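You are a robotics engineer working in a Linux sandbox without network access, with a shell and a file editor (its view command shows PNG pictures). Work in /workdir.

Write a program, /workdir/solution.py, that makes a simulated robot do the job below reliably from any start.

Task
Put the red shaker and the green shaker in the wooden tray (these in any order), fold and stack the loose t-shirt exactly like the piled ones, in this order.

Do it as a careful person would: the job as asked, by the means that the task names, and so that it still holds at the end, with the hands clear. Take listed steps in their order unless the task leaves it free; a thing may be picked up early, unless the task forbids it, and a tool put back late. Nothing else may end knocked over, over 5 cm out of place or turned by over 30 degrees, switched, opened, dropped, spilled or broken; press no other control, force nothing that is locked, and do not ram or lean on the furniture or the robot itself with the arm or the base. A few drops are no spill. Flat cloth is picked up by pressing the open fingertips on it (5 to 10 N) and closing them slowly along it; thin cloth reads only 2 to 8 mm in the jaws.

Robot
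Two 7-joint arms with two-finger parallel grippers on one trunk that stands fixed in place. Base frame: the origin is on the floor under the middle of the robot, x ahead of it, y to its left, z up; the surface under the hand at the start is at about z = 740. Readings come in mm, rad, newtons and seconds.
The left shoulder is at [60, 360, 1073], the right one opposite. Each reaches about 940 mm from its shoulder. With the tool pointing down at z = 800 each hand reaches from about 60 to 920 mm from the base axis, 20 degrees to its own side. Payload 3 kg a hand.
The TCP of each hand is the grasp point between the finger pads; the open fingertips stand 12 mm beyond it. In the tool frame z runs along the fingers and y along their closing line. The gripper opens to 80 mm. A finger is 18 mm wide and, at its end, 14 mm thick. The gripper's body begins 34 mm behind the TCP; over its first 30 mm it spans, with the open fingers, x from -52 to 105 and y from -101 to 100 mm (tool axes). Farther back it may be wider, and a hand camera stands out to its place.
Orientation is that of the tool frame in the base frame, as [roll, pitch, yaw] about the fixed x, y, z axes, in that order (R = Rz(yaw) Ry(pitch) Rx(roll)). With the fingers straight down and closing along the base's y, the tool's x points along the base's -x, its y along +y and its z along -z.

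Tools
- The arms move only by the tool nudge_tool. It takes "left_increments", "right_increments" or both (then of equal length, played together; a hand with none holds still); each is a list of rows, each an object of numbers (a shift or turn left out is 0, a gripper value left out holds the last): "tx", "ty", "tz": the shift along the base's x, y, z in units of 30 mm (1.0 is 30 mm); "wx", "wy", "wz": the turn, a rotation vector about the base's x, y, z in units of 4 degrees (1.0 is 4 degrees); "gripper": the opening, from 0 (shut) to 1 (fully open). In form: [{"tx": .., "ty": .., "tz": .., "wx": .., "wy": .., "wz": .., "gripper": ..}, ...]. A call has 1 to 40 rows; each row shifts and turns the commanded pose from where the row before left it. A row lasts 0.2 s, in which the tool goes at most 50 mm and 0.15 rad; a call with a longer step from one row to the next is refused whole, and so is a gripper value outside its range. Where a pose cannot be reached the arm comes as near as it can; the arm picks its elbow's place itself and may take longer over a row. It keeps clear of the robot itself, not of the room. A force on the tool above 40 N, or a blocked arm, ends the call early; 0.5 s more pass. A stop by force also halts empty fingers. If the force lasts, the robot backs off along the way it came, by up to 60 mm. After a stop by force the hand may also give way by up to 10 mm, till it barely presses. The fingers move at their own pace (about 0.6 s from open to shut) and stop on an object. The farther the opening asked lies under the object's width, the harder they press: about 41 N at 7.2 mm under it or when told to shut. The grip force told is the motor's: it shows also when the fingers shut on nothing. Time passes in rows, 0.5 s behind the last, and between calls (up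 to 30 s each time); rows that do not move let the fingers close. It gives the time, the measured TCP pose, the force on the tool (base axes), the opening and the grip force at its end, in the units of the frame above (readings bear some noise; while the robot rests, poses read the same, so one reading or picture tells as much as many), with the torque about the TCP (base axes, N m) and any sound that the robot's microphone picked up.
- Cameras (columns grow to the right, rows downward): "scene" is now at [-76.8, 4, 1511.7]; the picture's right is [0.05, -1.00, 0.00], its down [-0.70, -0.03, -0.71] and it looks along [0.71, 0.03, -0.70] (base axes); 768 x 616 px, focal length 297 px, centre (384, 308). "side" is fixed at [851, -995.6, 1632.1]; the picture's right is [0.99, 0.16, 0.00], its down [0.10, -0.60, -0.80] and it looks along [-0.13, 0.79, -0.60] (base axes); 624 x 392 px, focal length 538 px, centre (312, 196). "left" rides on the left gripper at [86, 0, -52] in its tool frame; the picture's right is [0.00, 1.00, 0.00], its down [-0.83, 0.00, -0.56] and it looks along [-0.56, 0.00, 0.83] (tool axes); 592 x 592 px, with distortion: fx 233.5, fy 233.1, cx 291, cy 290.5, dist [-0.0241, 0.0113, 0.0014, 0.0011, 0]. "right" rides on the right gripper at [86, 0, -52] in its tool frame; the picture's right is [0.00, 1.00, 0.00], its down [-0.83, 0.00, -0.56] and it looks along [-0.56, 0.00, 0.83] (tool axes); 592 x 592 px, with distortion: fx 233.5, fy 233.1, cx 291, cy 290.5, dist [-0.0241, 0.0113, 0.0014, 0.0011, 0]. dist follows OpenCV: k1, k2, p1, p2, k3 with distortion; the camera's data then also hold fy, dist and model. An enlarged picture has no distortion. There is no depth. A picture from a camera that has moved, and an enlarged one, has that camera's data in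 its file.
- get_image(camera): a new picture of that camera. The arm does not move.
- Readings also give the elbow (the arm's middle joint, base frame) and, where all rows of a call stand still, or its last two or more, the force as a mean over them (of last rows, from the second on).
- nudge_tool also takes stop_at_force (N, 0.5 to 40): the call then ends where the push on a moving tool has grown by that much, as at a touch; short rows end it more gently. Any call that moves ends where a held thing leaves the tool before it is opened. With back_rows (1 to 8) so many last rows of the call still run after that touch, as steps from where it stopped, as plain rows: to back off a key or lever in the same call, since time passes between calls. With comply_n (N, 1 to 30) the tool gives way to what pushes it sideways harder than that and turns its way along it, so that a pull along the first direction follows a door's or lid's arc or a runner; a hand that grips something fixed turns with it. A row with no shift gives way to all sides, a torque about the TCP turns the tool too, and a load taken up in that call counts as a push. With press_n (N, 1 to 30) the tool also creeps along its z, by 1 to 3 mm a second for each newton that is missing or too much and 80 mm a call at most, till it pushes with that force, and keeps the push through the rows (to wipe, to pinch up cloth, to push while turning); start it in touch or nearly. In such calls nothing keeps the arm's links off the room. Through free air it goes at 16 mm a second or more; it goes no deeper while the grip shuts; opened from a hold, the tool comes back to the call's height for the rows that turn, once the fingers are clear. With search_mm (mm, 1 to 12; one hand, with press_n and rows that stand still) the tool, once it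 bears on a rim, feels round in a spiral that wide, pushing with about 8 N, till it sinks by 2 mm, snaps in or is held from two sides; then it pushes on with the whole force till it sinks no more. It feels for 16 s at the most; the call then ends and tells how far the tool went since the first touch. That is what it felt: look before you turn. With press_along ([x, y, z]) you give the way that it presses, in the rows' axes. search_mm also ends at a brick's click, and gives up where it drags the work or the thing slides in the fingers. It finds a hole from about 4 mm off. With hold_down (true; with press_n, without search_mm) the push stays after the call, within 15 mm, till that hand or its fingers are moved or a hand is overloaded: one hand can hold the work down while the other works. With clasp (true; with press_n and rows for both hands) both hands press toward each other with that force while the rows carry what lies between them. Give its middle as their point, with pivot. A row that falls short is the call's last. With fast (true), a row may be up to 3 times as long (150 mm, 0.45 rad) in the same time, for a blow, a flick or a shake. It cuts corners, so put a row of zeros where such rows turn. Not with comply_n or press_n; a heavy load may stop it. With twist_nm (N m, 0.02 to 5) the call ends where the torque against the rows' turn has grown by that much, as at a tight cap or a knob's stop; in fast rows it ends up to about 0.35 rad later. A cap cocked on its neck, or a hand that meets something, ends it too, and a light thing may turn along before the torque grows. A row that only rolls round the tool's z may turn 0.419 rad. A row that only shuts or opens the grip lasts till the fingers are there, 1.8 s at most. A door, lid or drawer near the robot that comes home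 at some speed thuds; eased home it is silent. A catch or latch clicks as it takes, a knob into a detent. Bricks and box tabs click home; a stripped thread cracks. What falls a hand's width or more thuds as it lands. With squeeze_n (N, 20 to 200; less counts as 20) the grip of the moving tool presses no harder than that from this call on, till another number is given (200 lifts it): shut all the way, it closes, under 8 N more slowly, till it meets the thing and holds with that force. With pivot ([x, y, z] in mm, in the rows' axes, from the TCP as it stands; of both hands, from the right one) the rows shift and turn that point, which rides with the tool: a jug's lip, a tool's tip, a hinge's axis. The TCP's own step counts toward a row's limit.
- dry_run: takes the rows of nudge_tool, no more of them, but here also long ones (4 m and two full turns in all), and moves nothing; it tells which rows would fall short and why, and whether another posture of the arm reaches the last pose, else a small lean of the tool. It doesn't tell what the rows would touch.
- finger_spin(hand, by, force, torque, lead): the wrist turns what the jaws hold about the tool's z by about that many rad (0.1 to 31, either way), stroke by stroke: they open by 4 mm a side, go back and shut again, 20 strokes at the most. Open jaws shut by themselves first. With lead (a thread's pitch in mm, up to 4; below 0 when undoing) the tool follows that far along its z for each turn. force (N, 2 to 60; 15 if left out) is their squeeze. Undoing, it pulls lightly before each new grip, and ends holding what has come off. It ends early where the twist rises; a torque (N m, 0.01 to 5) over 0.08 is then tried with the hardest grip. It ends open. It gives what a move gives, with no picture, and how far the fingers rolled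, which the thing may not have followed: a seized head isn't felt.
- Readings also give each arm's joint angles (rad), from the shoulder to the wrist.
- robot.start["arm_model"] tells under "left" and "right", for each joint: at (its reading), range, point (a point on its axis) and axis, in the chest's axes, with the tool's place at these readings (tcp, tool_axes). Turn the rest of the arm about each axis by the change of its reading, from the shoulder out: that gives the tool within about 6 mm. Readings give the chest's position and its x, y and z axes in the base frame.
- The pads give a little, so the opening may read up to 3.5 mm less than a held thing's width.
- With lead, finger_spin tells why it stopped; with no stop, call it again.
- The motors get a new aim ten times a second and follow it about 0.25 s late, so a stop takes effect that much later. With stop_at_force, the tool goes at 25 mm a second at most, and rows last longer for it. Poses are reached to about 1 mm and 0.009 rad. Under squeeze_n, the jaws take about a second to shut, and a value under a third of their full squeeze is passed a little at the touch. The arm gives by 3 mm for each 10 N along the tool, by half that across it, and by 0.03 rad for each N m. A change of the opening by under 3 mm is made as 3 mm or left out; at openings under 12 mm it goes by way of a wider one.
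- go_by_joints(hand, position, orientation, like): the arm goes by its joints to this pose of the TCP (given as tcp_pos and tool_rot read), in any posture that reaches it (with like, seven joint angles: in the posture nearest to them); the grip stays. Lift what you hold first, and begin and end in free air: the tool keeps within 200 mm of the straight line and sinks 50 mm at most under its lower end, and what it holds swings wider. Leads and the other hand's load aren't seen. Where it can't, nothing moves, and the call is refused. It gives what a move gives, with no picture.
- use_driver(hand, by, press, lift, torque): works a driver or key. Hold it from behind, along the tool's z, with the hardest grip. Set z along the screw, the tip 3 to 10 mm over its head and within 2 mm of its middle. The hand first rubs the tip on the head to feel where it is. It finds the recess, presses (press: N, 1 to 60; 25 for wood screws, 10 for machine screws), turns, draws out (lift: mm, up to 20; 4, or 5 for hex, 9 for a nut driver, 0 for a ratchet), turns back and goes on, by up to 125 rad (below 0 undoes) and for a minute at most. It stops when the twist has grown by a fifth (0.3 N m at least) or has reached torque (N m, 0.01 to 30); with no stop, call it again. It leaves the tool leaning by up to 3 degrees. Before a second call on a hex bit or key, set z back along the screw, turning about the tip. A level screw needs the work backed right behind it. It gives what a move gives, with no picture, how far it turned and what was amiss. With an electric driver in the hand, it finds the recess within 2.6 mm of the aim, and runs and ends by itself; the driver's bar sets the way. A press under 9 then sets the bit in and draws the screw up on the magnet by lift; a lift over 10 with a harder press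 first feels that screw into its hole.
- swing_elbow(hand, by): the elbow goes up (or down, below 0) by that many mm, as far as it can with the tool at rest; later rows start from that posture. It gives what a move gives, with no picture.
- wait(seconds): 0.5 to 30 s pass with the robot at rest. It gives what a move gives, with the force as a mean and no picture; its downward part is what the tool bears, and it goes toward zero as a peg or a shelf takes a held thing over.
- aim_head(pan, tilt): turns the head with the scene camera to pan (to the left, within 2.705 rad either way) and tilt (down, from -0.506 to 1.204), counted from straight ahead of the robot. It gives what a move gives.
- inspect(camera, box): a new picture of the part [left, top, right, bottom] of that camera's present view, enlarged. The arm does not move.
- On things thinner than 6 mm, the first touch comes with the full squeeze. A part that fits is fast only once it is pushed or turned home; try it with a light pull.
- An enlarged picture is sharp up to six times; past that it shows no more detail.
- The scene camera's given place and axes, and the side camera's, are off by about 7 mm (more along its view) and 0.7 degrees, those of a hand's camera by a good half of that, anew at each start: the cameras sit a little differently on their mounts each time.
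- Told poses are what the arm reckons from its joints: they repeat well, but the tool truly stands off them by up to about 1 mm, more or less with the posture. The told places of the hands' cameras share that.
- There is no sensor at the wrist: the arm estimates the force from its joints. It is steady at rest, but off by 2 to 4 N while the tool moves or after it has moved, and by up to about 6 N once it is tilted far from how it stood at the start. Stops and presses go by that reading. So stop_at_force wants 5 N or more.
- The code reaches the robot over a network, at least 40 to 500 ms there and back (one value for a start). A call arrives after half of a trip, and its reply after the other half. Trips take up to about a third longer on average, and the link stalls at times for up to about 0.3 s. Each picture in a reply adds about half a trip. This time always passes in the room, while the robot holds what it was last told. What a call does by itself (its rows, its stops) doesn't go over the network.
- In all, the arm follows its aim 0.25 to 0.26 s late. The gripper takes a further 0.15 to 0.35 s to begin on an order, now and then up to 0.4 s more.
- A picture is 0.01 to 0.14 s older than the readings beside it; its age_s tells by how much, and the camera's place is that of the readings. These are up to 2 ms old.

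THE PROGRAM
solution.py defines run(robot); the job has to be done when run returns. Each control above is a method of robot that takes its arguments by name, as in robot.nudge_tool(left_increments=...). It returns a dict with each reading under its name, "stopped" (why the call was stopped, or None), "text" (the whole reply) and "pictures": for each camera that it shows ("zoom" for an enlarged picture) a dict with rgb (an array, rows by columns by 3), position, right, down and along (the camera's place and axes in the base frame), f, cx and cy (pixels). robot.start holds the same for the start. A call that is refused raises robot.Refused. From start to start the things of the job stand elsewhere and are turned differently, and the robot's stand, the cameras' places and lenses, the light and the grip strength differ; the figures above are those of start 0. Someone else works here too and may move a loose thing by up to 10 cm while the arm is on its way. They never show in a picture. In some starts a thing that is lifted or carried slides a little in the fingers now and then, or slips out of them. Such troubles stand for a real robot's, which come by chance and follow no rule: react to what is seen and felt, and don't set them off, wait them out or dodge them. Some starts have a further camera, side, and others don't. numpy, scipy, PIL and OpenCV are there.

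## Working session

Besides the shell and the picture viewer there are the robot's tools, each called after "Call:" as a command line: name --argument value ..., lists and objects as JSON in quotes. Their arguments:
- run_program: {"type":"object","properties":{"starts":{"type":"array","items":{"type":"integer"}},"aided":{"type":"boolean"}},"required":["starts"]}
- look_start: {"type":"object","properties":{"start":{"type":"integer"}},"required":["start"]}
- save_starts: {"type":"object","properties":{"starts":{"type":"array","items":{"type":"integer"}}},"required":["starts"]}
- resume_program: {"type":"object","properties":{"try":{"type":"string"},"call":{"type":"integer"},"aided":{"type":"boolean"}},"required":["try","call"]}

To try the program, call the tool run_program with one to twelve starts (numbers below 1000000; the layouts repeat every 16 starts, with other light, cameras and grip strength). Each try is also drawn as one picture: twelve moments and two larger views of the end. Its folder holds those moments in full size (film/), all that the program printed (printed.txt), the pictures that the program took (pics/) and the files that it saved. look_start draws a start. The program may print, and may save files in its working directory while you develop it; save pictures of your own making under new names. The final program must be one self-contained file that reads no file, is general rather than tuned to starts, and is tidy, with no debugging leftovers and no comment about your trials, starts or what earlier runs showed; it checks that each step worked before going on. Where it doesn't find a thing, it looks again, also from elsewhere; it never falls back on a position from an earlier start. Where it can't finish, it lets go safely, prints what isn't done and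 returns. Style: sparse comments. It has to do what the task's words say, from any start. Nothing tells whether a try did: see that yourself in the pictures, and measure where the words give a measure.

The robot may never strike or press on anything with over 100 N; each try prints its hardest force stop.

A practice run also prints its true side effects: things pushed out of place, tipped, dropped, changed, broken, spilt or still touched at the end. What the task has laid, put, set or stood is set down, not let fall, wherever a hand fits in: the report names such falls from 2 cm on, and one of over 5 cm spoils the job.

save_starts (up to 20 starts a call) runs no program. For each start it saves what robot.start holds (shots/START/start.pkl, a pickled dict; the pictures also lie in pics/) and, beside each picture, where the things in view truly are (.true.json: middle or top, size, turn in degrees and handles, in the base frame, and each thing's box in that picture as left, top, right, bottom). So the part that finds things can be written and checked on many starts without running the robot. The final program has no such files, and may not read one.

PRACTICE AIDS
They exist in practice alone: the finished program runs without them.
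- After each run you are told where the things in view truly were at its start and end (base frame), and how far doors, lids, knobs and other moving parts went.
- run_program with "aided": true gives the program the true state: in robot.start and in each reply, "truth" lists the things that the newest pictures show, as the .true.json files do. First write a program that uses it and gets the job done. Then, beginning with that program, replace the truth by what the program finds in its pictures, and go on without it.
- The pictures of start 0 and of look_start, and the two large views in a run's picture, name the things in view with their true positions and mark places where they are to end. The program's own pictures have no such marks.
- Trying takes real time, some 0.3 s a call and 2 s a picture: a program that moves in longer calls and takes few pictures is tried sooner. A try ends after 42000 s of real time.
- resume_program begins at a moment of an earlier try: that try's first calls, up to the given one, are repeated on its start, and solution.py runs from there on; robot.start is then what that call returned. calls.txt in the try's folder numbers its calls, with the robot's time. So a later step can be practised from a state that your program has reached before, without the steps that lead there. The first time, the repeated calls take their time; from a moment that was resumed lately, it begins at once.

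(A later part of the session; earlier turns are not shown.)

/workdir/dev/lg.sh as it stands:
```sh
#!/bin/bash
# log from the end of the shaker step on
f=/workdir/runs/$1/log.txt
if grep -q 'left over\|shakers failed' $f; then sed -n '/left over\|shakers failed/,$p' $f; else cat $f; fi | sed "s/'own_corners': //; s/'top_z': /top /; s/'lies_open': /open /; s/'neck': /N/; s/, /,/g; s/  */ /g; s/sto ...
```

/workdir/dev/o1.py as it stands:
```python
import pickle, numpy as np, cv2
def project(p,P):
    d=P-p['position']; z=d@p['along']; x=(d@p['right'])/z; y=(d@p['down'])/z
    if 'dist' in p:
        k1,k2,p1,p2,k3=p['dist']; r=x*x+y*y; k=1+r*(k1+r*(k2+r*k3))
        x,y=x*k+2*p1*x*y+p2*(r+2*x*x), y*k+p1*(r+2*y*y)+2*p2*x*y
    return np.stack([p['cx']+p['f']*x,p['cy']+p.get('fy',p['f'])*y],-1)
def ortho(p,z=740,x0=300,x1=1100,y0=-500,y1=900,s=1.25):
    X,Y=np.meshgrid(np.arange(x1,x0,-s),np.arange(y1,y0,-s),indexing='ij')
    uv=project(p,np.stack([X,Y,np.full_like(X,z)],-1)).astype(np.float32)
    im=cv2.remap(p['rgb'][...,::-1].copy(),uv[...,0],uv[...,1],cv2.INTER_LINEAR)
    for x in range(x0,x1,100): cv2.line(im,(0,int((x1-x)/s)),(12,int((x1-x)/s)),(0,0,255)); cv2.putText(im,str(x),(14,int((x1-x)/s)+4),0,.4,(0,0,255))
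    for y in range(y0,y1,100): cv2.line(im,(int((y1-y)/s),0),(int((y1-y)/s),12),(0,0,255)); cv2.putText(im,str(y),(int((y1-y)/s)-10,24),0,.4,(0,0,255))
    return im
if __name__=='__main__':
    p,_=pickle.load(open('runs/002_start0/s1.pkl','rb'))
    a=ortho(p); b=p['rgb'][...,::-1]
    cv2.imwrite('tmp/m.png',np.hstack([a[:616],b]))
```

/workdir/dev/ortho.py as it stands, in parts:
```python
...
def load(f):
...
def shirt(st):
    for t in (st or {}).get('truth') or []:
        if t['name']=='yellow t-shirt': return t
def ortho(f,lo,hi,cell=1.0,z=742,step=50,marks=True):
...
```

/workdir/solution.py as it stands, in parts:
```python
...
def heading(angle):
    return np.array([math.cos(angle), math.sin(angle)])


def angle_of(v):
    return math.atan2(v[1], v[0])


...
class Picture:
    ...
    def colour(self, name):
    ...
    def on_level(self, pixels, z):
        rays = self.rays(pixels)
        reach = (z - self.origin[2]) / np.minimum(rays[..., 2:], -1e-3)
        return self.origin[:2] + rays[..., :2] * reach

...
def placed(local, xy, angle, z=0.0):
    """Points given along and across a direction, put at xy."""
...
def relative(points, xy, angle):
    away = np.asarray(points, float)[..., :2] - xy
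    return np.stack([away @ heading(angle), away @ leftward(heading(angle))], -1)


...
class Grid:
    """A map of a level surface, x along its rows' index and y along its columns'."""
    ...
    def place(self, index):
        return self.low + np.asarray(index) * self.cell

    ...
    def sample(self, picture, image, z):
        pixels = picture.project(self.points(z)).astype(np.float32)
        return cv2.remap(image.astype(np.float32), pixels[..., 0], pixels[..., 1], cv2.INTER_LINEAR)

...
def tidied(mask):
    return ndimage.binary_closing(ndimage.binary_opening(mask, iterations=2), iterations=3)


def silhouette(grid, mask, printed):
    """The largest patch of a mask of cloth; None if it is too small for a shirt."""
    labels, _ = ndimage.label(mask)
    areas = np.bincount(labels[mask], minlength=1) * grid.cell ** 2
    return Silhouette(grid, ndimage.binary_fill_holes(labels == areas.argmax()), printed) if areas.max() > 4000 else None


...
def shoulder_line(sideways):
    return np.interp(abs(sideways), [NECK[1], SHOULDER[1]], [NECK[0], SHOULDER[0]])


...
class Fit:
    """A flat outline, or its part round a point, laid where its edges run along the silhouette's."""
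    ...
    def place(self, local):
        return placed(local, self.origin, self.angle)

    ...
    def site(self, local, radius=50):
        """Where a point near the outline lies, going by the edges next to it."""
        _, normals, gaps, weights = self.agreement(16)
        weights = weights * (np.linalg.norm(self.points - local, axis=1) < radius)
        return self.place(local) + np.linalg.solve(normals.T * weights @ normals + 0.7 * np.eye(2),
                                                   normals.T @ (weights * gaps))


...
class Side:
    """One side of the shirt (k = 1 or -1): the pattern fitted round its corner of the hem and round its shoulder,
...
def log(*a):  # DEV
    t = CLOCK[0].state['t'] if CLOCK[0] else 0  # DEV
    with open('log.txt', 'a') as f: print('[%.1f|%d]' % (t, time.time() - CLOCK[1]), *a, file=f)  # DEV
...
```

View /workdir/tmp/m.png

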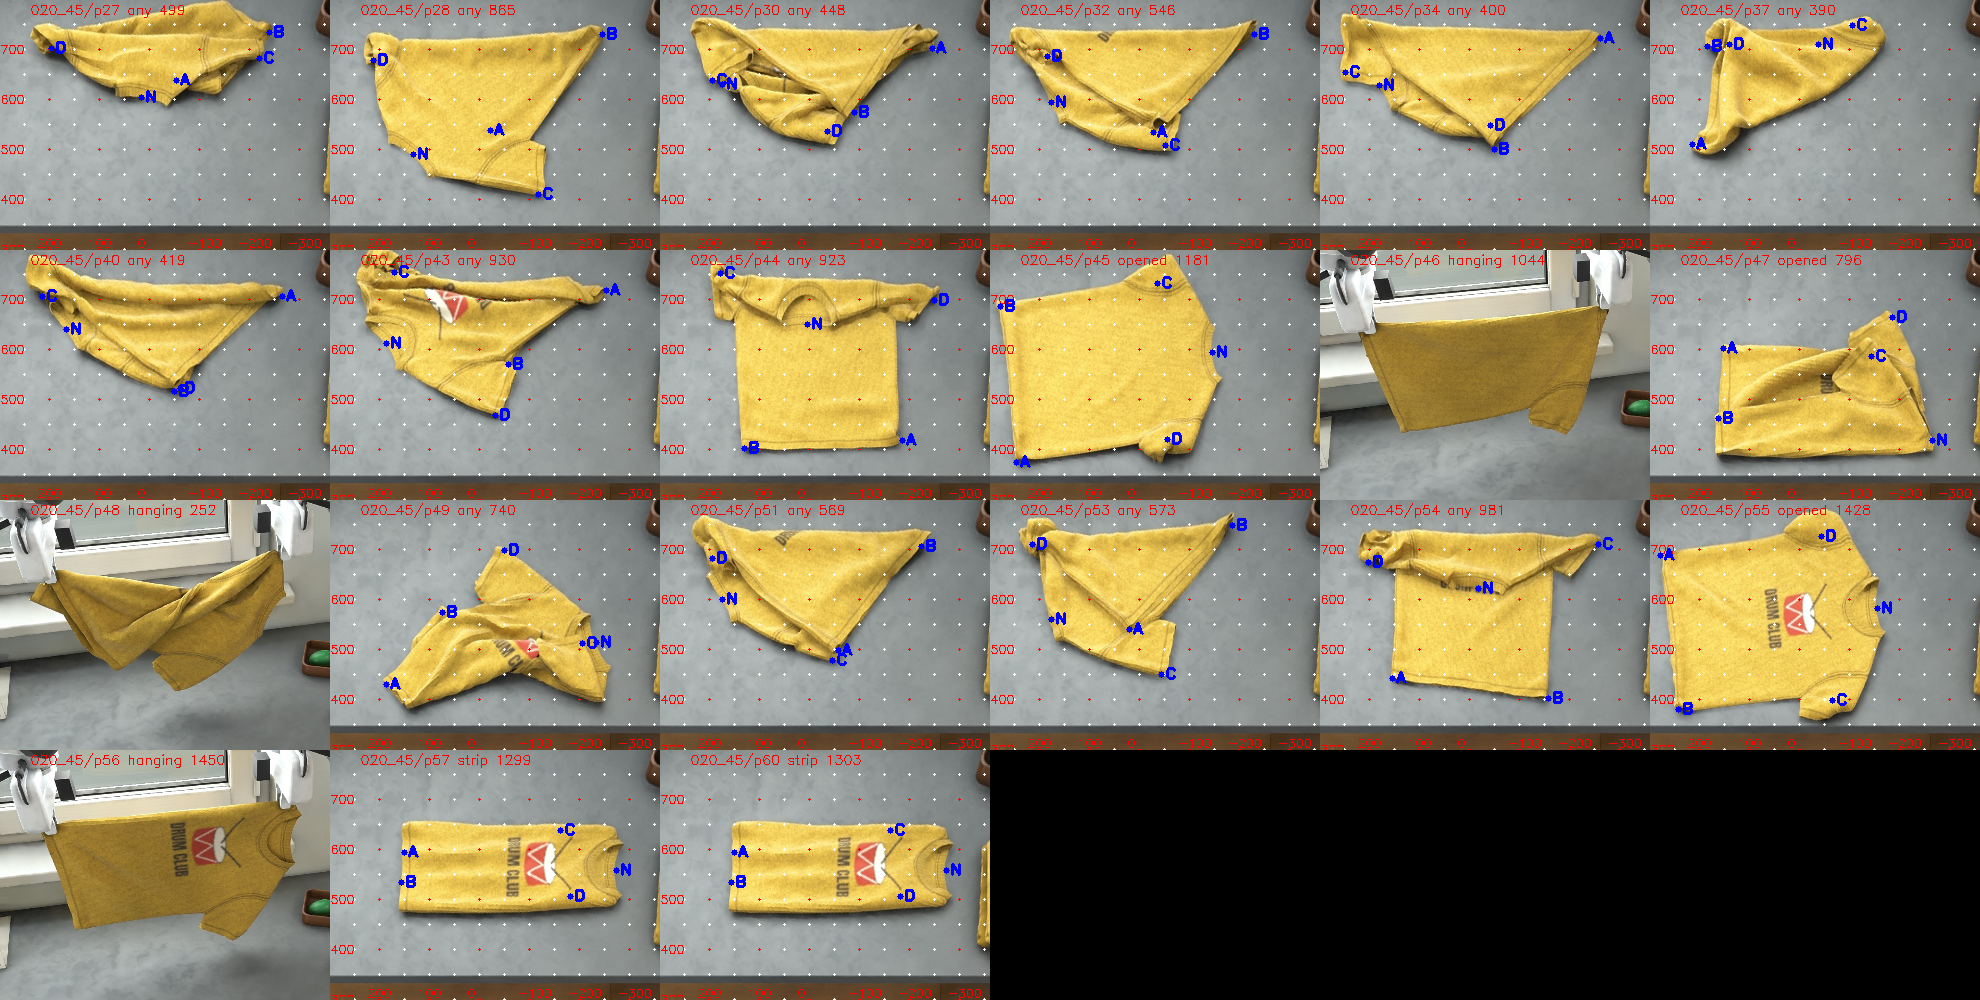

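```bash
cd /workdir && python dev/seq.py 6 2.0 020_start40; dev/lg.sh 020_start40 190 | grep -vE "travel|pressed|follow| down |dry|widths|side -?1|hanging print|p[0-9]+ (left|right|side)" | sed 's/array//g' | cut -c1-170 | head -75
```

```text
[128.7|391] left over []
[148.5|444] p23 scene {top 813,[[726,265,741],[691,322,741],[668,357,745],[776,200,741]],open 0.24,N[705,386,741]}
[148.5|444] pile [ 589.36 -136.35] 0.04438139898591331 [99.11 88.98] 36.0 room -43.6792792176784 689.3358328017663 mark [-55.42 1.01]
[148.5|447] p24 scene {top 813,[[726,265,741],[691,322,741],[668,357,745],[776,200,741]],open 0.24,N[705,386,741]}
[148.5|447] fit any score 292 origin [685.58 160.23] angle 100 matched 0.18 area 39
[155.3|464] tips [([803.,180.]),([720.,172.]),([628.,218.]),([597.,299.]),([665.,400.]),([736.,383.])] known []
[167.3|694] shut [] l[787. 195. 756.] o7.2 f10 F[0.8 1.7 7. ]
[182.1|1015] p26 scene {top 782,[[627,286,757],[590,142,755],[593,144,742],[597,548,760]],open 0.37,N[595,348,742]}
[182.1|1016] ends [596. 561.32] [([600.,138.]),([736.,239.]),([506.,272.]),([645.,574.]),([607.,600.])]
[194.6|1112] left told [596. 561.32 759.4 -1.56 0. -0. ] off [ 1.2 0.18 -7.2 0. -0. 0. ] []
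[199.4|1256] shut ['left'] l[596. 561. 754.] o4.8 f38 F[0.3 1.3 0.5] r[603. 153. 755.] o6.4 f22 F[ 1.9 -1. 7.3]
[204.8|1395] taut 405.6528465423425 -> 457.4604254546922 l[ 425. 490. 1120.] o4.8 f38 F[-1. -2.2 -2. ] r[ 426. 33. 1121.] o6.0 f21 F[ 2. 3.5 -1.2]
[216.4|1552] p27 scene {top 776,[[589,279,752],[763,41,753],[766,53,745],[791,473,749]],open 0.34,N[681,287,743]}
[216.4|1553] fit any score 634 origin [679.04 155.78] angle 37 matched 0.39 area 56
[216.4|1553] tips [([799.,523.]),([837.,485.]),([793., 45.]),([589.,280.])] known [([614.,275.])]
[228.7|1669] shut [] l[615. 275. 755.] o3.2 f38 F[-0.6 1.2 7.2]
[243.3|1846] p28 scene {top 783,[[604,586,752],[598,350,750],[559,194,745],[621,329,741]],open 0.35,N[595,141,759]}
[243.3|1846] ends [596. 561.32] [([566.,114.]),([615.,114.]),([672.,263.]),([510.,294.]),([604.,585.])]
[261.0|1989] shut [] l[597. 562. 755.] o3.6 f35 F[-1.1 0.4 8.1] r[572. 126. 756.] o4.8 f38 F[ 1.5 -0.3 7.7]
[266.2|2090] taut 433.5899045749808 -> 490.0 l[ 426. 506. 1122.] o3.6 f35 F[-0.7 -3. -0.2] r[ 426. 17. 1122.] o4.8 f39 F[ 0.4 3.5 -0.8]
[278.5|2253] p29 scene {top 769,[[791,519,742],[575,353,742],[668,24,750],[587,261,746]],open 0.53,N[743,62,742]}
[278.5|2253] fit any score 736 origin [659.3 420.73] angle 304 matched 0.38 area 79
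[278.5|2253] tips [([795.,519.]),([560.,342.]),([806., 26.]),([658., 29.]),([803.,152.]),([805.,186.]),([806.,213.])] known [([584.,342.])]
[294.8|2416] shut [] l[585. 342. 754.] o5.6 f5 F[ 0.4 -0.1 6.9]
[308.9|2586] p30 scene {top 782,[[569,338,751],[596,569,742],[622,305,741],[653,98,746]],open 0.47,N[549,210,745]}
[308.9|2586] ends [596. 561.32] [([662.,101.]),([508.,139.]),([471.,186.]),([683.,192.]),([499.,291.]),([564.,289.]),([518.,316.]),([708.,334.]),
[325.5|2758] shut [] l[596. 562. 754.] o4.4 f11 F[-1.8 -0.1 7.9] r[654. 113. 754.] o4.0 f10 F[0.2 2.7 7.1]
[331.6|2860] taut 449.3083069430202 -> 490.0 l[ 426. 506. 1122.] o4.4 f10 F[-1.8 -0.9 -1.2] r[ 425. 16. 1123.] o3.6 f9 F[ 1.4 0.4 -1.9]
[345.6|3010] p31 scene {top 773,[[615,323,742],[780,500,742],[465,383,748],[783,24,753]],open 0.71,N[548,140,742]}
[345.6|3011] fit any score 1180 origin [870.85 402.83] angle 220 matched 0.64 area 111
[361.1|3154] shut [] l[490. 373. 755.] o3.6 f33 F[0.4 1.8 5.9] r[770. 40. 757.] o3.6 f37 F[-0.6 0.6 7.3]
[367.5|3302] taut 437.7839365672374 -> 460.0 l[ 426. 491. 1122.] o3.6 f32 F[ 0. -0.7 -0.9] r[ 425. 32. 1122.] o3.6 f36 F[0.2 1.3 0.4]
[379.6|3447] p32 scene {top 765,[[458,105,744],[467,425,748],[770,503,752],[765,18,757]],open 0.76,N[688,263,746]}
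[379.6|3447] fit any score 1037 origin [463.1 266.02] angle -1 matched 0.63 area 119
[394.1|3530] shut [] l[480. 406. 754.] o2.4 f38 F[ 0.4 -0.2 8.3] r[475. 128. 754.] o3.6 f38 F[ 2.4 -0.5 9. ]
[394.1|3530] hem way 10 30 1.04 460 [646.97 -56.06] [600.25 409.6 ] [456.53 391.27 763.49 0.1 0.19 0.35]
[422.8|3781] p33 scene {top 771,[[436,415,741],[752,443,746],[786,135,741],[445,100,743]],open 0.94,N[638,5,742]}
[422.8|3782] fit opened score 1247 origin [607.85 425.13] angle -87 matched 0.76 area 140
[441.6|3881] shut [] l[682. 421. 755.] o5.6 f5 F[-0.8 2. 7.3] r[704. 30. 755.] o3.6 f39 F[-0.5 -2. 6.9]
[446.3|3939] stretched 391.62240425045576 -> 403.6224042504557 {'right': 26.0,'left': 44.0} l[ 718. 444. 1104.] o3.2 f38 F[ 0.8 -1.2 -0.9] r[ 716. 41. 1104.] o3.2 f38 F[-
[446.3|3942] p34 scene {top 1104,[[717,448,858],[734,459,1037],[740,132,932],[715,119,789]],open 0.11,N[703,27,1036]}
[446.3|3942] fit hanging score 1163 origin [1017.19 452.43] angle -89 matched 0.83 area 109
[461.9|4076] p35 scene {top 759,[[699,450,742],[533,458,758],[641,129,753],[770,118,755]],open 0.72,N[525,26,742]}
[461.9|4076] fit opened score 892 origin [553.25 448.73] angle -94 matched 0.54 area 106
[478.9|4257] shut [] l[622. 438. 755.] o5.2 f4 F[-0.6 0.1 7.8] r[607. 47. 754.] o2.8 f29 F[1.3 0.2 7.2]
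[483.6|4327] stretched 391.19028995492863 -> 403.19028995492863 {'right': 26.0,'left': 44.0} l[ 718. 445. 1104.] o3.2 f38 F[-1.1 -0.7 -2.8] r[ 717. 42. 1105.] o2.8 f29 F[
[483.6|4331] p36 scene {top 1104,[[727,456,1027],[725,456,868],[685,129,780],[736,124,947]],open 0.13,N[718,24,1017]}
[483.6|4331] fit hanging score 1281 origin [1025.61 450.45] angle -92 matched 0.82 area 111
[498.0|4444] p37 scene {top 765,[[594,456,742],[554,455,741],[653,135,741],[521,123,747]],open 0.48,N[575,26,742]}
[498.0|4444] fit strip score 1297 origin [576.19 453.73] angle -89 matched 0.99 area 73
[525.0|4563] left told [639.2 247.4 759. -3.13 -0.34 -0.01] off [ 0.1 -0.3 0.3 0. -0. 0. ] stopped in row 7 (right hand): the held thing left the tool; the commanded pose
[525.0|4563] right told [517.7 248.3 758.1 0.01 0.35 0.01] off [ 1.1 0.1 1. -0. 0. -0. ] stopped in row 7 (right hand): the held thing left the tool; the commanded pose i
[531.0|4690] shut [] l[639. 247. 759.] o7.2 f19 F[0.3 1.3 9.7] r[520. 249. 759.] o6.8 f12 F[-0.1 -0.9 9.4]
[531.0|4690] stacking drag 50 span 120.01246997645372 {'left': 54.0,'right': 54.0}
[537.4|4886] STATE p40 hang ABCDN [[-14,42,-194],[-12,-80,-196],[-16,7,-165],[21,-54,-112],[9,5,-198]] corners [[-44,83,-180],[-34,-104,-183],[38,-97,-156],[38,74,-185]] 
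[542.2|4997] on pile l[498. -76. 814.] o6.4 f16 F[ 0. 0.5 -0.1] r[ 505. -204. 815.] o6.4 f10 F[ 1.9 2.3 -0.8]
[576.5|5110] p43 scene {top 817,[[683,-89,789],[691,-218,791],[660,-122,787],[617,-190,801]],open 0.29,N[698,-126,783]}
[576.5|5112] stack [ 3.28 -1.22] 0.01 height 31.0 mark [4.64 4.12] sides [13.98 24.95] ends [10.16 9.27]
[588.7|5291] shut [] r[ 630. -134. 801.] o8.0 f28 F[-2. -1.5 7.7]
[608.6|5610] p45 scene {top 836,[[638,363,744],[677,276,742],[642,289,808],[616,228,770]],open 0.13,N[673,294,787]}
[608.6|5610] fit any score 268 origin [304.21 308.22] angle 22 matched 0.16 area 22
[615.7|5626] tips [([573.,367.]),([615.,383.]),([560.,312.]),([670.,193.]),([621.,204.]),([676.,320.])] known []
[629.5|5892] shut [] l[591. 354. 776.] o7.2 f26 F[-0.6 -0.1 6.2]
[643.3|6130] p47 scene {top 802,[[672,402,754],[584,341,742],[546,507,791],[506,464,752]],open 0.24,N[573,477,798]}
[643.3|6131] ends [596. 561.32] [([581.,341.]),([698.,396.]),([517.,414.]),([667.,564.]),([539.,582.]),([598.,603.])]
[643.3|6132] p48 scene {top 802,[[672,402,754],[584,341,742],[546,507,791],[506,464,752]],open 0.24,N[573,477,798]}
[643.3|6133] fit any score 308 origin [574.13 343.32] angle 108 matched 0.19 area 37
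[651.2|6148] tips [([587.,342.]),([665.,376.]),([696.,415.]),([498.,423.]),([543.,587.]),([601.,585.])] known []
[666.1|6248] shut [] l[595. 363. 754.] o3.2 f38 F[0.6 2.2 7.2]
[680.2|6413] p50 scene {top 785,[[600,294,775],[583,572,742],[676,283,741],[707,127,757]],open 0.36,N[585,240,741]}
[680.2|6414] ends [596. 561.32] [([729.,133.]),([536.,218.]),([531.,290.]),([710.,329.]),([621.,580.]),([588.,587.])]
[694.2|6514] shut [] l[596. 562. 756.] o3.6 f38 F[-0.6 0.1 7.3] r[716. 136. 757.] o2.0 f38 F[-0.5 1.7 6.5]
[700.0|6631] taut 435.350483796677 -> 490.0 l[ 426. 506. 1122.] o3.6 f38 F[-1.3 -2.3 -0.9] r[ 426. 17. 1122.] o2.0 f38 F[1.4 3.2 0.3]
[713.6|6775] p51 scene {top 771,[[585,313,758],[775,521,742],[504,411,742],[766,13,757]],open 0.61,N[581,164,743]}
[713.6|6775] fit any score 790 origin [903.65 418.5 ] angle 220 matched 0.49 area 95
```

View /workdir/tmp/m.png

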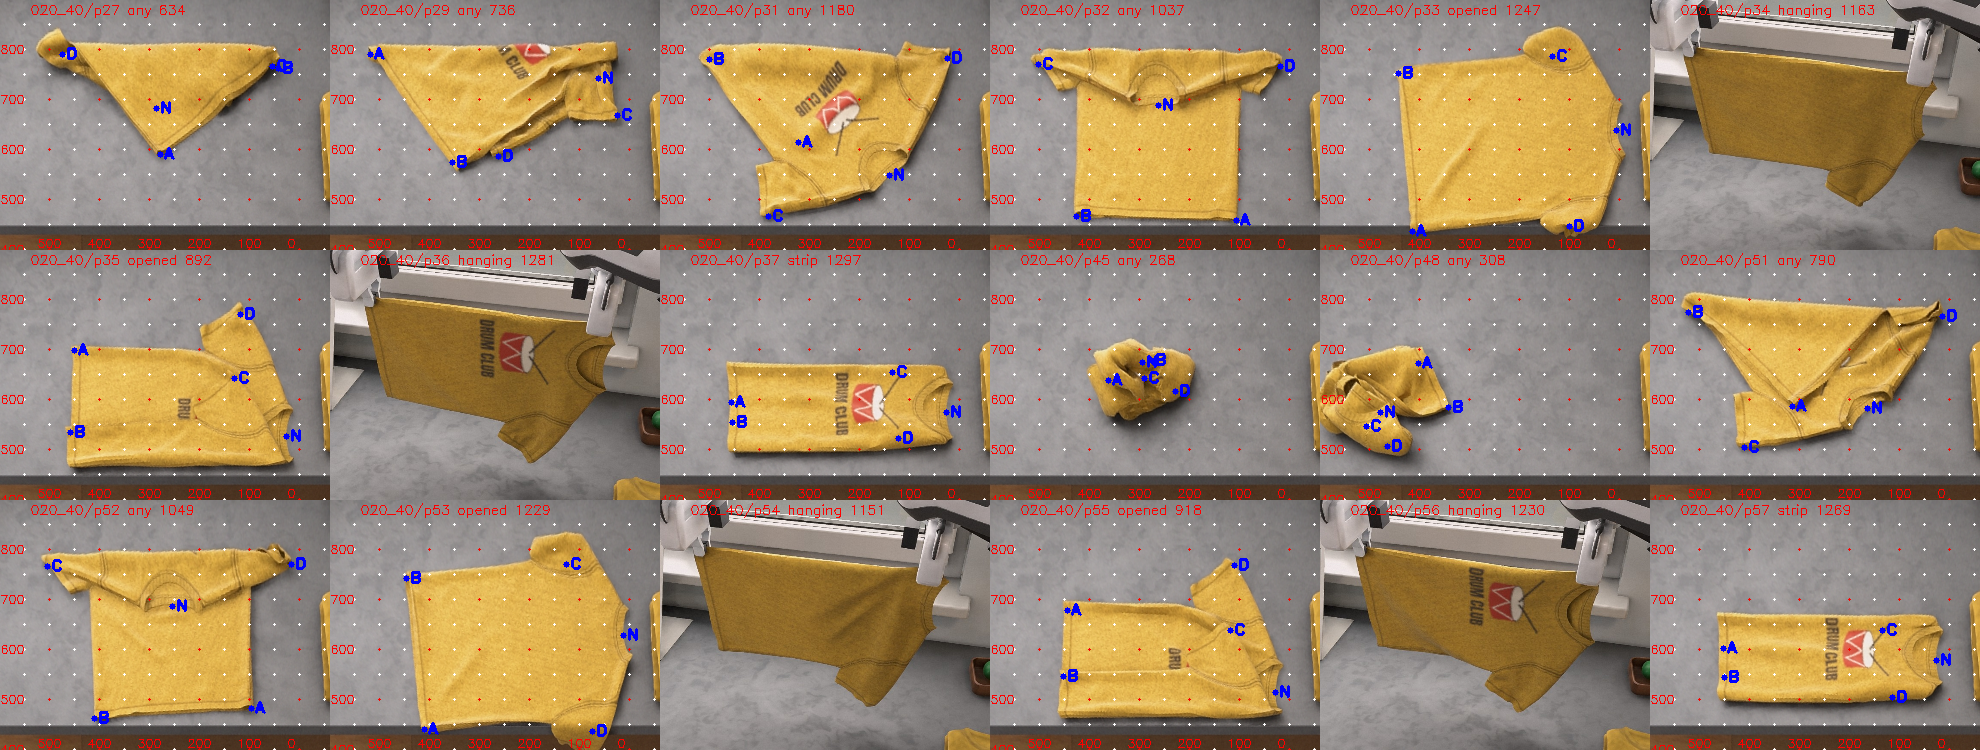

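```bash
cd /workdir && cat > dev/t_side.py <<'E'
import sys,re,glob,math,numpy as np,pickle
sys.path.insert(0,'/workdir/dev'); sys.path.insert(0,'/workdir')
import solution as S
from ortho import load,shirt
np.set_printoptions(precision=0,suppress=True)
for d in sorted(glob.glob('/workdir/runs/01[89]_start*')+glob.glob('/workdir/runs/02*_start*')):
    L=open(d+'/log.txt').read().split('\n')
    for i,l in enumerate(L):
        m=re.search(r'hanging print (\d+) \[ *([-\d.]+) +([-\d.]+) *\] holds (\[\[.*\]\])',l)
        if not m: continue
        j=max(k for k in range(i) if 'fit opened' in L[k]); pn=int(re.search(r' p(\d+) scene',[x for x in L[:j] if ' scene ' in x][-1]).group(1))
        p,st=load(d+'/p%02d.pkl'%pn); t=shirt(st)
        if not t: continue
        sh=[x for x in L[j:i] if ' down ' in x][0]
        h={k:np.array([float(v) for v in re.search(k+r'\[([^\]]+)\]',sh).group(1).split()])[:2] for k in (' l',' r')}
        A,B,C,D=[np.array(v[:2]) for v in t['own_corners']]; N=np.array(t['neck'][:2])
        far=A if A[0]>B[0] else B; mid=(A+B)/2; ang=S.angle_of(N-mid)
        red=p.colour('red'); px=np.argwhere(red)[:,::-1]; w=p.on_level(px,743); w=w[np.linalg.norm(w-(mid+260*S.heading(ang)),axis=1)<60]
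        pr=S.relative(w.mean(0),mid,ang) if len(w)>30 else np.array([np.nan]*2)
        fin=next((re.search(r'mark \[ *([-\d.]+) +([-\d.]+)',x).group(2) for x in L[i:] if '] stack ' in x),'')
        sp=next((re.search(r'print \[ *([-\d.]+) +([-\d.]+)',x).group(2) for x in L[i:] if '] widths ' in x),'')
        w=re.search(r'score (\d+)',L[j]).group(1)
        print(d[-11:],w,'len %.0f hemw %.0f'%(np.linalg.norm(N-mid),np.linalg.norm(A-B)),'L',S.relative(h[' l'],mid,ang),'toA %.0f'%(S.relative(far,mid,ang)[1]-S.relative(h[' l'],mid,ang)[1]),'R',S.relative(h[' r'],mid,ang),'print',pr,'| hang',m.group(3),m.group(4),'strip',sp,'final',fin, 'retry' if sum(' down ' in x for x in L[j:i])>1 else '')
E
python dev/t_side.py
```

```text
018_start33 1367 len 419 hemw 299 L [ 14. 100.] toA 49 R [399.  84.] print [257.   2.] | hang -4.86 [[11.0, 88.0], [407.0, 74.0]] strip -1.03 final -7.92 
018_start36 1395 len 414 hemw 287 L [ 8. 90.] toA 54 R [393.  70.] print [253.   1.] | hang 1.23 [[3.0, 91.0], [401.0, 71.0]] strip 10.3 final 2.3 
018_start39 1369 len 418 hemw 310 L [23. 93.] toA 62 R [398.  84.] print [258.   3.] | hang -1.97 [[13.0, 85.0], [407.0, 77.0]] strip 4.47 final -5.76 
018_start42 1181 len 422 hemw 301 L [ 17. 101.] toA 49 R [409.  70.] print [nan nan] | hang 2.49 [[8.0, 94.0], [411.0, 66.0]] strip 13.58 final 2.29 
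018_start44 1340 len 422 hemw 296 L [16. 99.] toA 49 R [407.  70.] print [260.  -1.] | hang -34.16 [[8.0, 101.0], [410.0, 69.0]] strip  final  
018_start44 938 len 433 hemw 211 L [13. 48.] toA 57 R [404.  74.] print [nan nan] | hang -124.34 [[7.0, 85.0], [411.0, 76.0]] strip  final  
018_start44 965 len 434 hemw 188 L [13. 38.] toA 55 R [403.  75.] print [nan nan] | hang -18.51 [[6.0, 92.0], [408.0, 72.0]] strip  final  
019_start34 1361 len 421 hemw 300 L [23. 77.] toA 73 R [407.  71.] print [260.   8.] | hang 7.49 [[12.0, 71.0], [407.0, 72.0]] strip 12.52 final 10.88 
019_start37 1340 len 419 hemw 307 L [20. 76.] toA 77 R [398.  84.] print [256.   5.] | hang -1.18 [[8.0, 68.0], [403.0, 76.0]] strip 4.64 final -2.76 
019_start47 1378 len 414 hemw 299 L [18. 76.] toA 73 R [393.  81.] print [252.   6.] | hang 4.18 [[10.0, 71.0], [405.0, 78.0]] strip 10.85 final 6.51 
019_start52 1363 len 419 hemw 288 L [16. 68.] toA 76 R [400.  70.] print [262.   4.] | hang 9.93 [[6.0, 72.0], [402.0, 76.0]] strip 20.08 final 17.43 
019_start59 1384 len 420 hemw 301 L [17. 79.] toA 71 R [404.  74.] print [260.   1.] | hang 2.08 [[12.0, 79.0], [411.0, 74.0]] strip 6.88 final -0.19 
020_start35 1310 len 421 hemw 300 L [16. 75.] toA 75 R [399.  85.] print [259.   3.] | hang -1.74 [[6.0, 70.0], [400.0, 88.0]] strip 11.91 final -7.83 
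020_start38 1351 len 419 hemw 309 L [18. 83.] toA 71 R [400.  84.] print [259.   6.] | hang -0.21 [[9.0, 75.0], [404.0, 80.0]] strip 2.1 final -10.32 
020_start40 892 len 438 hemw 166 L [15.  8.] toA 74 R [401.  76.] print [nan nan] | hang 3.63 [[4.0, 67.0], [407.0, 78.0]] strip 8.22 final 4.12 
020_start40 918 len 431 hemw 131 L [12.  2.] toA 63 R [396.  74.] print [nan nan] | hang 8.97 [[7.0, 71.0], [409.0, 80.0]] strip 18.26 final 14.69 
020_start45 1428 len 418 hemw 310 L [15. 77.] toA 78 R [391.  82.] print [250.   3.] | hang 1.92 [[11.0, 77.0], [406.0, 76.0]] strip 7.3 final -4.87 
020_start46 1226 len 420 hemw 299 L [15. 74.] toA 76 R [399.  70.] print [257.   2.] | hang 5.84 [[10.0, 73.0], [405.0, 75.0]] strip 12.26 final 15.83 
020_start48 1305 len 421 hemw 304 L [14. 75.] toA 77 R [404.  70.] print [259.   5.] | hang 8.5 [[4.0, 74.0], [406.0, 74.0]] strip 20.91 final 15.13 
```

```bash
cd /workdir && sed -n 1,40p dev/t_dec.py; sed -n 1,40p dev/cs.py
```

```text
import sys,pickle,math,numpy as np,cv2,os,warnings; warnings.simplefilter('ignore')
sys.path.insert(0,'/workdir'); sys.path.insert(0,'/workdir/dev')
import solution as S, mock
from ortho import load,ortho
# t_dec.py cols RUN_startS:p,p ... : what the program would do on saved pictures
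ims=[]
for a in sys.argv[2:]:
    run,_,ps=a.partition(':'); k=int(run.split('start')[1].split('_')[0])%16
    r=mock.Robot(k); b=S.Bench(r); r.arms=b.arms
    b.middle=(np.array(r.T['pile_top']['centre'][:2])+r.T['yellow t-shirt']['centre'][:2])/2
    b.pile_seen=np.array(r.T['pile_top']['centre'][:2]); b.head_view=b.arms.picture('scene'); b.front,b.back=450+r.off[0],985+r.off[0]; b.touch=dict.fromkeys(S.HANDS,752.2)
    tray=mock.FakeTray(); tray.centre=np.array(r.T['shaker tray']['top'][:2]); tray.angle=math.radians(r.T['shaker tray']['yaw']); tray.half=np.array([75,55.])
    st=S.ShirtStep(b,tray); cl=st.cloth
    for p in ps.split(','):
        opened=p[-1] in 'est'; f='/workdir/runs/%s/p%02d.pkl'%(run,int(p.rstrip('est'))); pic,_=load(f)
        shape=S.silhouette(cl.grid,cl.covered(pic,743),cl.grid.sample(pic,pic.colour('red'),743)>0.5)
        if opened:
            y=shape.points[:,1].max(); st.expected=(np.array([598+r.off[0] if p[-1]=='e' else max(b.front+33,400)+85,y-5]),-math.pi/2+(0.1 if p[-1]=='e' else 0))
        sides,opened=st.study(shape); fit=sides[0].fit if sides else S.fit_pattern(shape)
        h=opened and st.side_hold(sides[0]); e=st.hem_hold(sides); sl=st.sleeve_hold(sides)
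        o=np.array(mock.OFF[k]); im,px=ortho(f,o+[420,-160],o+[900,500],1.9)
        for q,w in zip(fit.place(fit.points)[::3],fit.matched[::3]): cv2.circle(im,px(q),0,(255,255,255),-1)
        for sd in sides:
            for ft in (sd.hem,sd.shoulder):
                if ft:
                    for q,w in zip(ft.place(ft.points)[::2],ft.matched[::2]): cv2.circle(im,px(q),1,(0,130,0) if w>.5 else (200,0,200),-1)
        if h: cv2.arrowedLine(im,px(h['right']),px(h['left']),(0,0,0),2,tipLength=0.05)
        elif e: cv2.arrowedLine(im,px(e['right']),px(e['left']),(0,0,255),2,tipLength=0.05)
        elif sl: cv2.arrowedLine(im,px(sl['right']),px(sl['left']),(255,0,0),2,tipLength=0.05)
        else:
            cl.footprint=lambda sh:None; q,hem=st.first_hold(shape,sides); cv2.circle(im,px(q),8,(0,0,255) if hem<50 else (0,0,0),2)
        cv2.putText(im,'%s p%s %.0f %s'%(run[1:3]+'_'+run[9:],p,fit.score,''),(30,14),0,0.45,(0,0,255),1); ims.append(im)
cols=int(sys.argv[1]); h,w=ims[0].shape[:2]; ims=[cv2.resize(i,(w,h)) for i in ims]
while len(ims)%cols: ims.append(ims[0]*0)
cv2.imwrite('/workdir/tmp/m.png',np.vstack([np.hstack(ims[i:i+cols]) for i in range(0,len(ims),cols)]))
import pickle, glob, numpy as np, cv2, sys
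sys.path.insert(0,'dev')
from o1 import project
np.set_printoptions(precision=2,suppress=True,linewidth=200)
for s in range(16,28):
  for n in ('s2','r1'):
    p,tr=pickle.load(open(f'runs/004_start{s}/{n}.pkl','rb'))
    from truth import layout; T=layout(s)
    im=cv2.GaussianBlur(p['rgb'],(0,0),2).astype(float)
    out=[]
    pile=np.array(T['pile_top']['centre'])
    for nm,P in (('tab',np.array(T['shaker tray']['top'])+[-20,130,0]),('tray',T['shaker tray']['top']),('red',T['red shaker']['centre']),('grn',T['green shaker']['centre']),('pile',pile+[70,70,10]),('bench',np.array(T['shaker tray']['top'])+[-50,-300,0])):
        u,v=project(p,np.array(P,float)).round().astype(int)
        if 0<=u<im.shape[1] and 0<=v<im.shape[0]: out.append(nm+'%d/%d/%d'%tuple(im[v,u]))
    print(s,n,' '.join(out))
```

```bash
cd /workdir && cat > dev/t_side2.py <<'E'
import sys,re,glob,math,numpy as np,pickle,cv2,warnings; warnings.simplefilter('ignore')
sys.path.insert(0,'/workdir/dev'); sys.path.insert(0,'/workdir')
import solution as S, mock
from ortho import load,shirt,ortho
np.set_printoptions(precision=0,suppress=True)
ims=[]
for d in sorted(glob.glob('/workdir/runs/01[89]_start*')+glob.glob('/workdir/runs/02*_start*')):
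    L=open(d+'/log.txt').read().split('\n'); k=int(d.split('start')[1])%16; off=np.array(mock.OFF[k])
    for j,l in enumerate(L):
        m=re.search(r'fit opened score (\d+) origin \[ *([-\d.]+) +([-\d.]+) *\] angle ([-\d]+)',l)
        if not m: continue
        pn=int(re.search(r' p(\d+) scene',[x for x in L[:j] if ' scene ' in x][-1]).group(1))
        f=d+'/p%02d.pkl'%pn; p,st=load(f); t=shirt(st)
        if not t: continue
        A,B,C,D=[np.array(v[:2]) for v in t['own_corners']]; N=np.array(t['neck'][:2])
        g=S.Grid((452+off[0],N[1]-45),(1000+off[0],N[1]+520),2.0)
        shape=S.silhouette(g,S.tidied(g.sample(p,p.colour('yellow')|p.colour('red'),743)>0.5),g.sample(p,p.colour('red'),743)>0.5)
        fit=S.Fit(shape,[float(m.group(2)),float(m.group(3))],math.radians(float(m.group(4))))
        sd=S.Side(fit,1,True)
        if not sd.shoulder: print(d[-11:],pn,'none'); continue
        collar=S.Fit(shape,fit.origin,fit.angle,part=(400,0))
        loc=(S.shoulder_line(81)-18,81); ang=collar.angle
        r=lambda xy:S.relative(xy,N,ang)
        is_c=np.allclose(sd.shoulder.origin,collar.origin)
        print(d[-11:],pn,m.group(1),'collar' if is_c else 'should','site',r(sd.shoulder.site(loc)),'place',r(sd.shoulder.place(loc)),'| collar place',r(collar.place(loc)),'site',r(collar.site(loc)),'N',r(collar.place((420,0))),'Nsite',r(collar.site((420,0),70)),'m %.2f'%collar.matched.mean(), 'ang',round(math.degrees(collar.angle-fit.angle)),round(math.degrees(sd.shoulder.angle-fit.angle)))
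        im,px=ortho(f,N-[130,50],N+[260,170],1.0,743,marks=False)
        for q in shape.points: cv2.circle(im,px(q),1,(255,255,255),-1)
        for q in collar.place(collar.points): cv2.circle(im,px(q),1,(255,0,0),-1)
        if not is_c:
            for q in sd.shoulder.place(sd.shoulder.points): cv2.circle(im,px(q),1,(0,140,0),-1)
        cv2.circle(im,px(N),3,(255,0,0),-1); cv2.circle(im,px(sd.shoulder.site(loc)),4,(0,0,255),-1); cv2.circle(im,px(S.placed([-23,80],N,ang)),6,(0,0,0),1)
        cv2.putText(im,'%s/%d'%(d[-11:].replace('start',''),pn),(30,14),0,0.5,(0,0,255),1); ims.append(cv2.resize(im,(220,390)))
cols=9
while len(ims)%cols: ims.append(ims[0]*0)
cv2.imwrite('/workdir/tmp/m.png',np.vstack([np.hstack(ims[i:i+cols]) for i in range(0,len(ims),cols)]))
E
python dev/t_side2.py
```

```text
018_start33 30 1367 collar site [-23.  83.] place [-22.  82.] | collar place [-22.  82.] site [-23.  83.] N [0. 1.] Nsite [-0.  0.] m 1.00 ang -1 -1
018_start36 30 1395 should site [-21.  71.] place [-15.  61.] | collar place [-24.  81.] site [-25.  84.] N [-1. -0.] Nsite [-3. -1.] m 1.00 ang -2 -10
018_start39 30 1369 collar site [-21.  84.] place [-20.  82.] | collar place [-20.  82.] site [-21.  84.] N [2. 1.] Nsite [1. 1.] m 1.00 ang 2 2
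018_start42 30 1181 should site [-16.  70.] place [-10.  58.] | collar place [-20.  84.] site [-21.  86.] N [2. 3.] Nsite [1. 3.] m 1.00 ang -1 -9
018_start44 30 1340 should site [-18.  68.] place [-13.  59.] | collar place [-22.  81.] site [-22.  81.] N [ 1. -0.] Nsite [ 0. -1.] m 1.00 ang -2 -9
018_start44 32 938 should site [-21.  78.] place [-21.  79.] | collar place [-21.  80.] site [-22.  80.] N [ 1. -1.] Nsite [ 1. -2.] m 0.76 ang 0 -5
018_start44 34 965 should site [-21.  79.] place [-19.  78.] | collar place [-21.  82.] site [-22.  82.] N [1. 1.] Nsite [ 1. -0.] m 0.76 ang 2 -2
019_start34 32 1361 should site [-19.  72.] place [-14.  62.] | collar place [-23.  82.] site [-23.  83.] N [-0.  1.] Nsite [-1.  0.] m 1.00 ang 0 -6
019_start37 29 1340 collar site [-23.  83.] place [-23.  81.] | collar place [-23.  81.] site [-23.  83.] N [-0. -0.] Nsite [-2. -1.] m 1.00 ang 1 1
019_start47 29 1378 collar site [-23.  82.] place [-22.  82.] | collar place [-22.  82.] site [-23.  82.] N [0. 1.] Nsite [-0.  1.] m 1.00 ang -1 -1
019_start52 29 1363 should site [-18.  70.] place [-14.  61.] | collar place [-21.  81.] site [-22.  83.] N [1. 0.] Nsite [-0. -0.] m 0.99 ang 0 -10
019_start59 29 1384 should site [-18.  73.] place [-14.  65.] | collar place [-21.  78.] site [-21.  80.] N [ 2. -3.] Nsite [ 0. -4.] m 1.00 ang 3 -2
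020_start35 29 1310 collar site [-22.  85.] place [-22.  83.] | collar place [-22.  83.] site [-22.  85.] N [1. 2.] Nsite [-1.  2.] m 1.00 ang 0 0
020_start38 29 1351 collar site [-22.  84.] place [-21.  81.] | collar place [-21.  81.] site [-22.  84.] N [1. 0.] Nsite [-0. -1.] m 1.00 ang 0 0
020_start40 33 1247 should site [-18.  68.] place [-13.  57.] | collar place [-23.  79.] site [-23.  80.] N [-0. -2.] Nsite [-1. -2.] m 1.00 ang 1 -5
020_start40 35 892 should site [-23.  80.] place [-22.  80.] | collar place [-23.  84.] site [-25.  85.] N [-1.  3.] Nsite [-1.  2.] m 0.73 ang 1 -4
020_start40 53 1229 should site [-19.  73.] place [-16.  65.] | collar place [-22.  81.] site [-22.  82.] N [1. 0.] Nsite [-1.  1.] m 0.99 ang 1 -6
020_start40 55 918 should site [-22.  79.] place [-20.  77.] | collar place [-23.  83.] site [-24.  84.] N [-1.  2.] Nsite [-1.  3.] m 0.70 ang 1 -4
020_start45 45 1181 should site [-9. 29.] place [-5. 25.] | collar place [-25.  79.] site [-27.  82.] N [-3. -2.] Nsite [-4. -3.] m 1.00 ang -2 -11
020_start45 47 796 should site [-33.  60.] place [-33.  65.] | collar place [-23.  75.] site [-30.  75.] N [-0. -6.] Nsite [-3. -2.] m 0.34 ang 8 -8
020_start45 55 1428 collar site [-27.  82.] place [-26.  82.] | collar place [-26.  82.] site [-27.  82.] N [-4.  1.] Nsite [-4.  1.] m 1.00 ang 0 0
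020_start46 29 1226 should site [-22.  68.] place [-19.  60.] | collar place [-25.  78.] site [-26.  81.] N [-3. -3.] Nsite [-4. -3.] m 0.99 ang 2 -7
020_start48 29 1305 should site [-18.  68.] place [-12.  57.] | collar place [-22.  81.] site [-23.  83.] N [0. 0.] Nsite [-1. -1.] m 1.00 ang -1 -9
```

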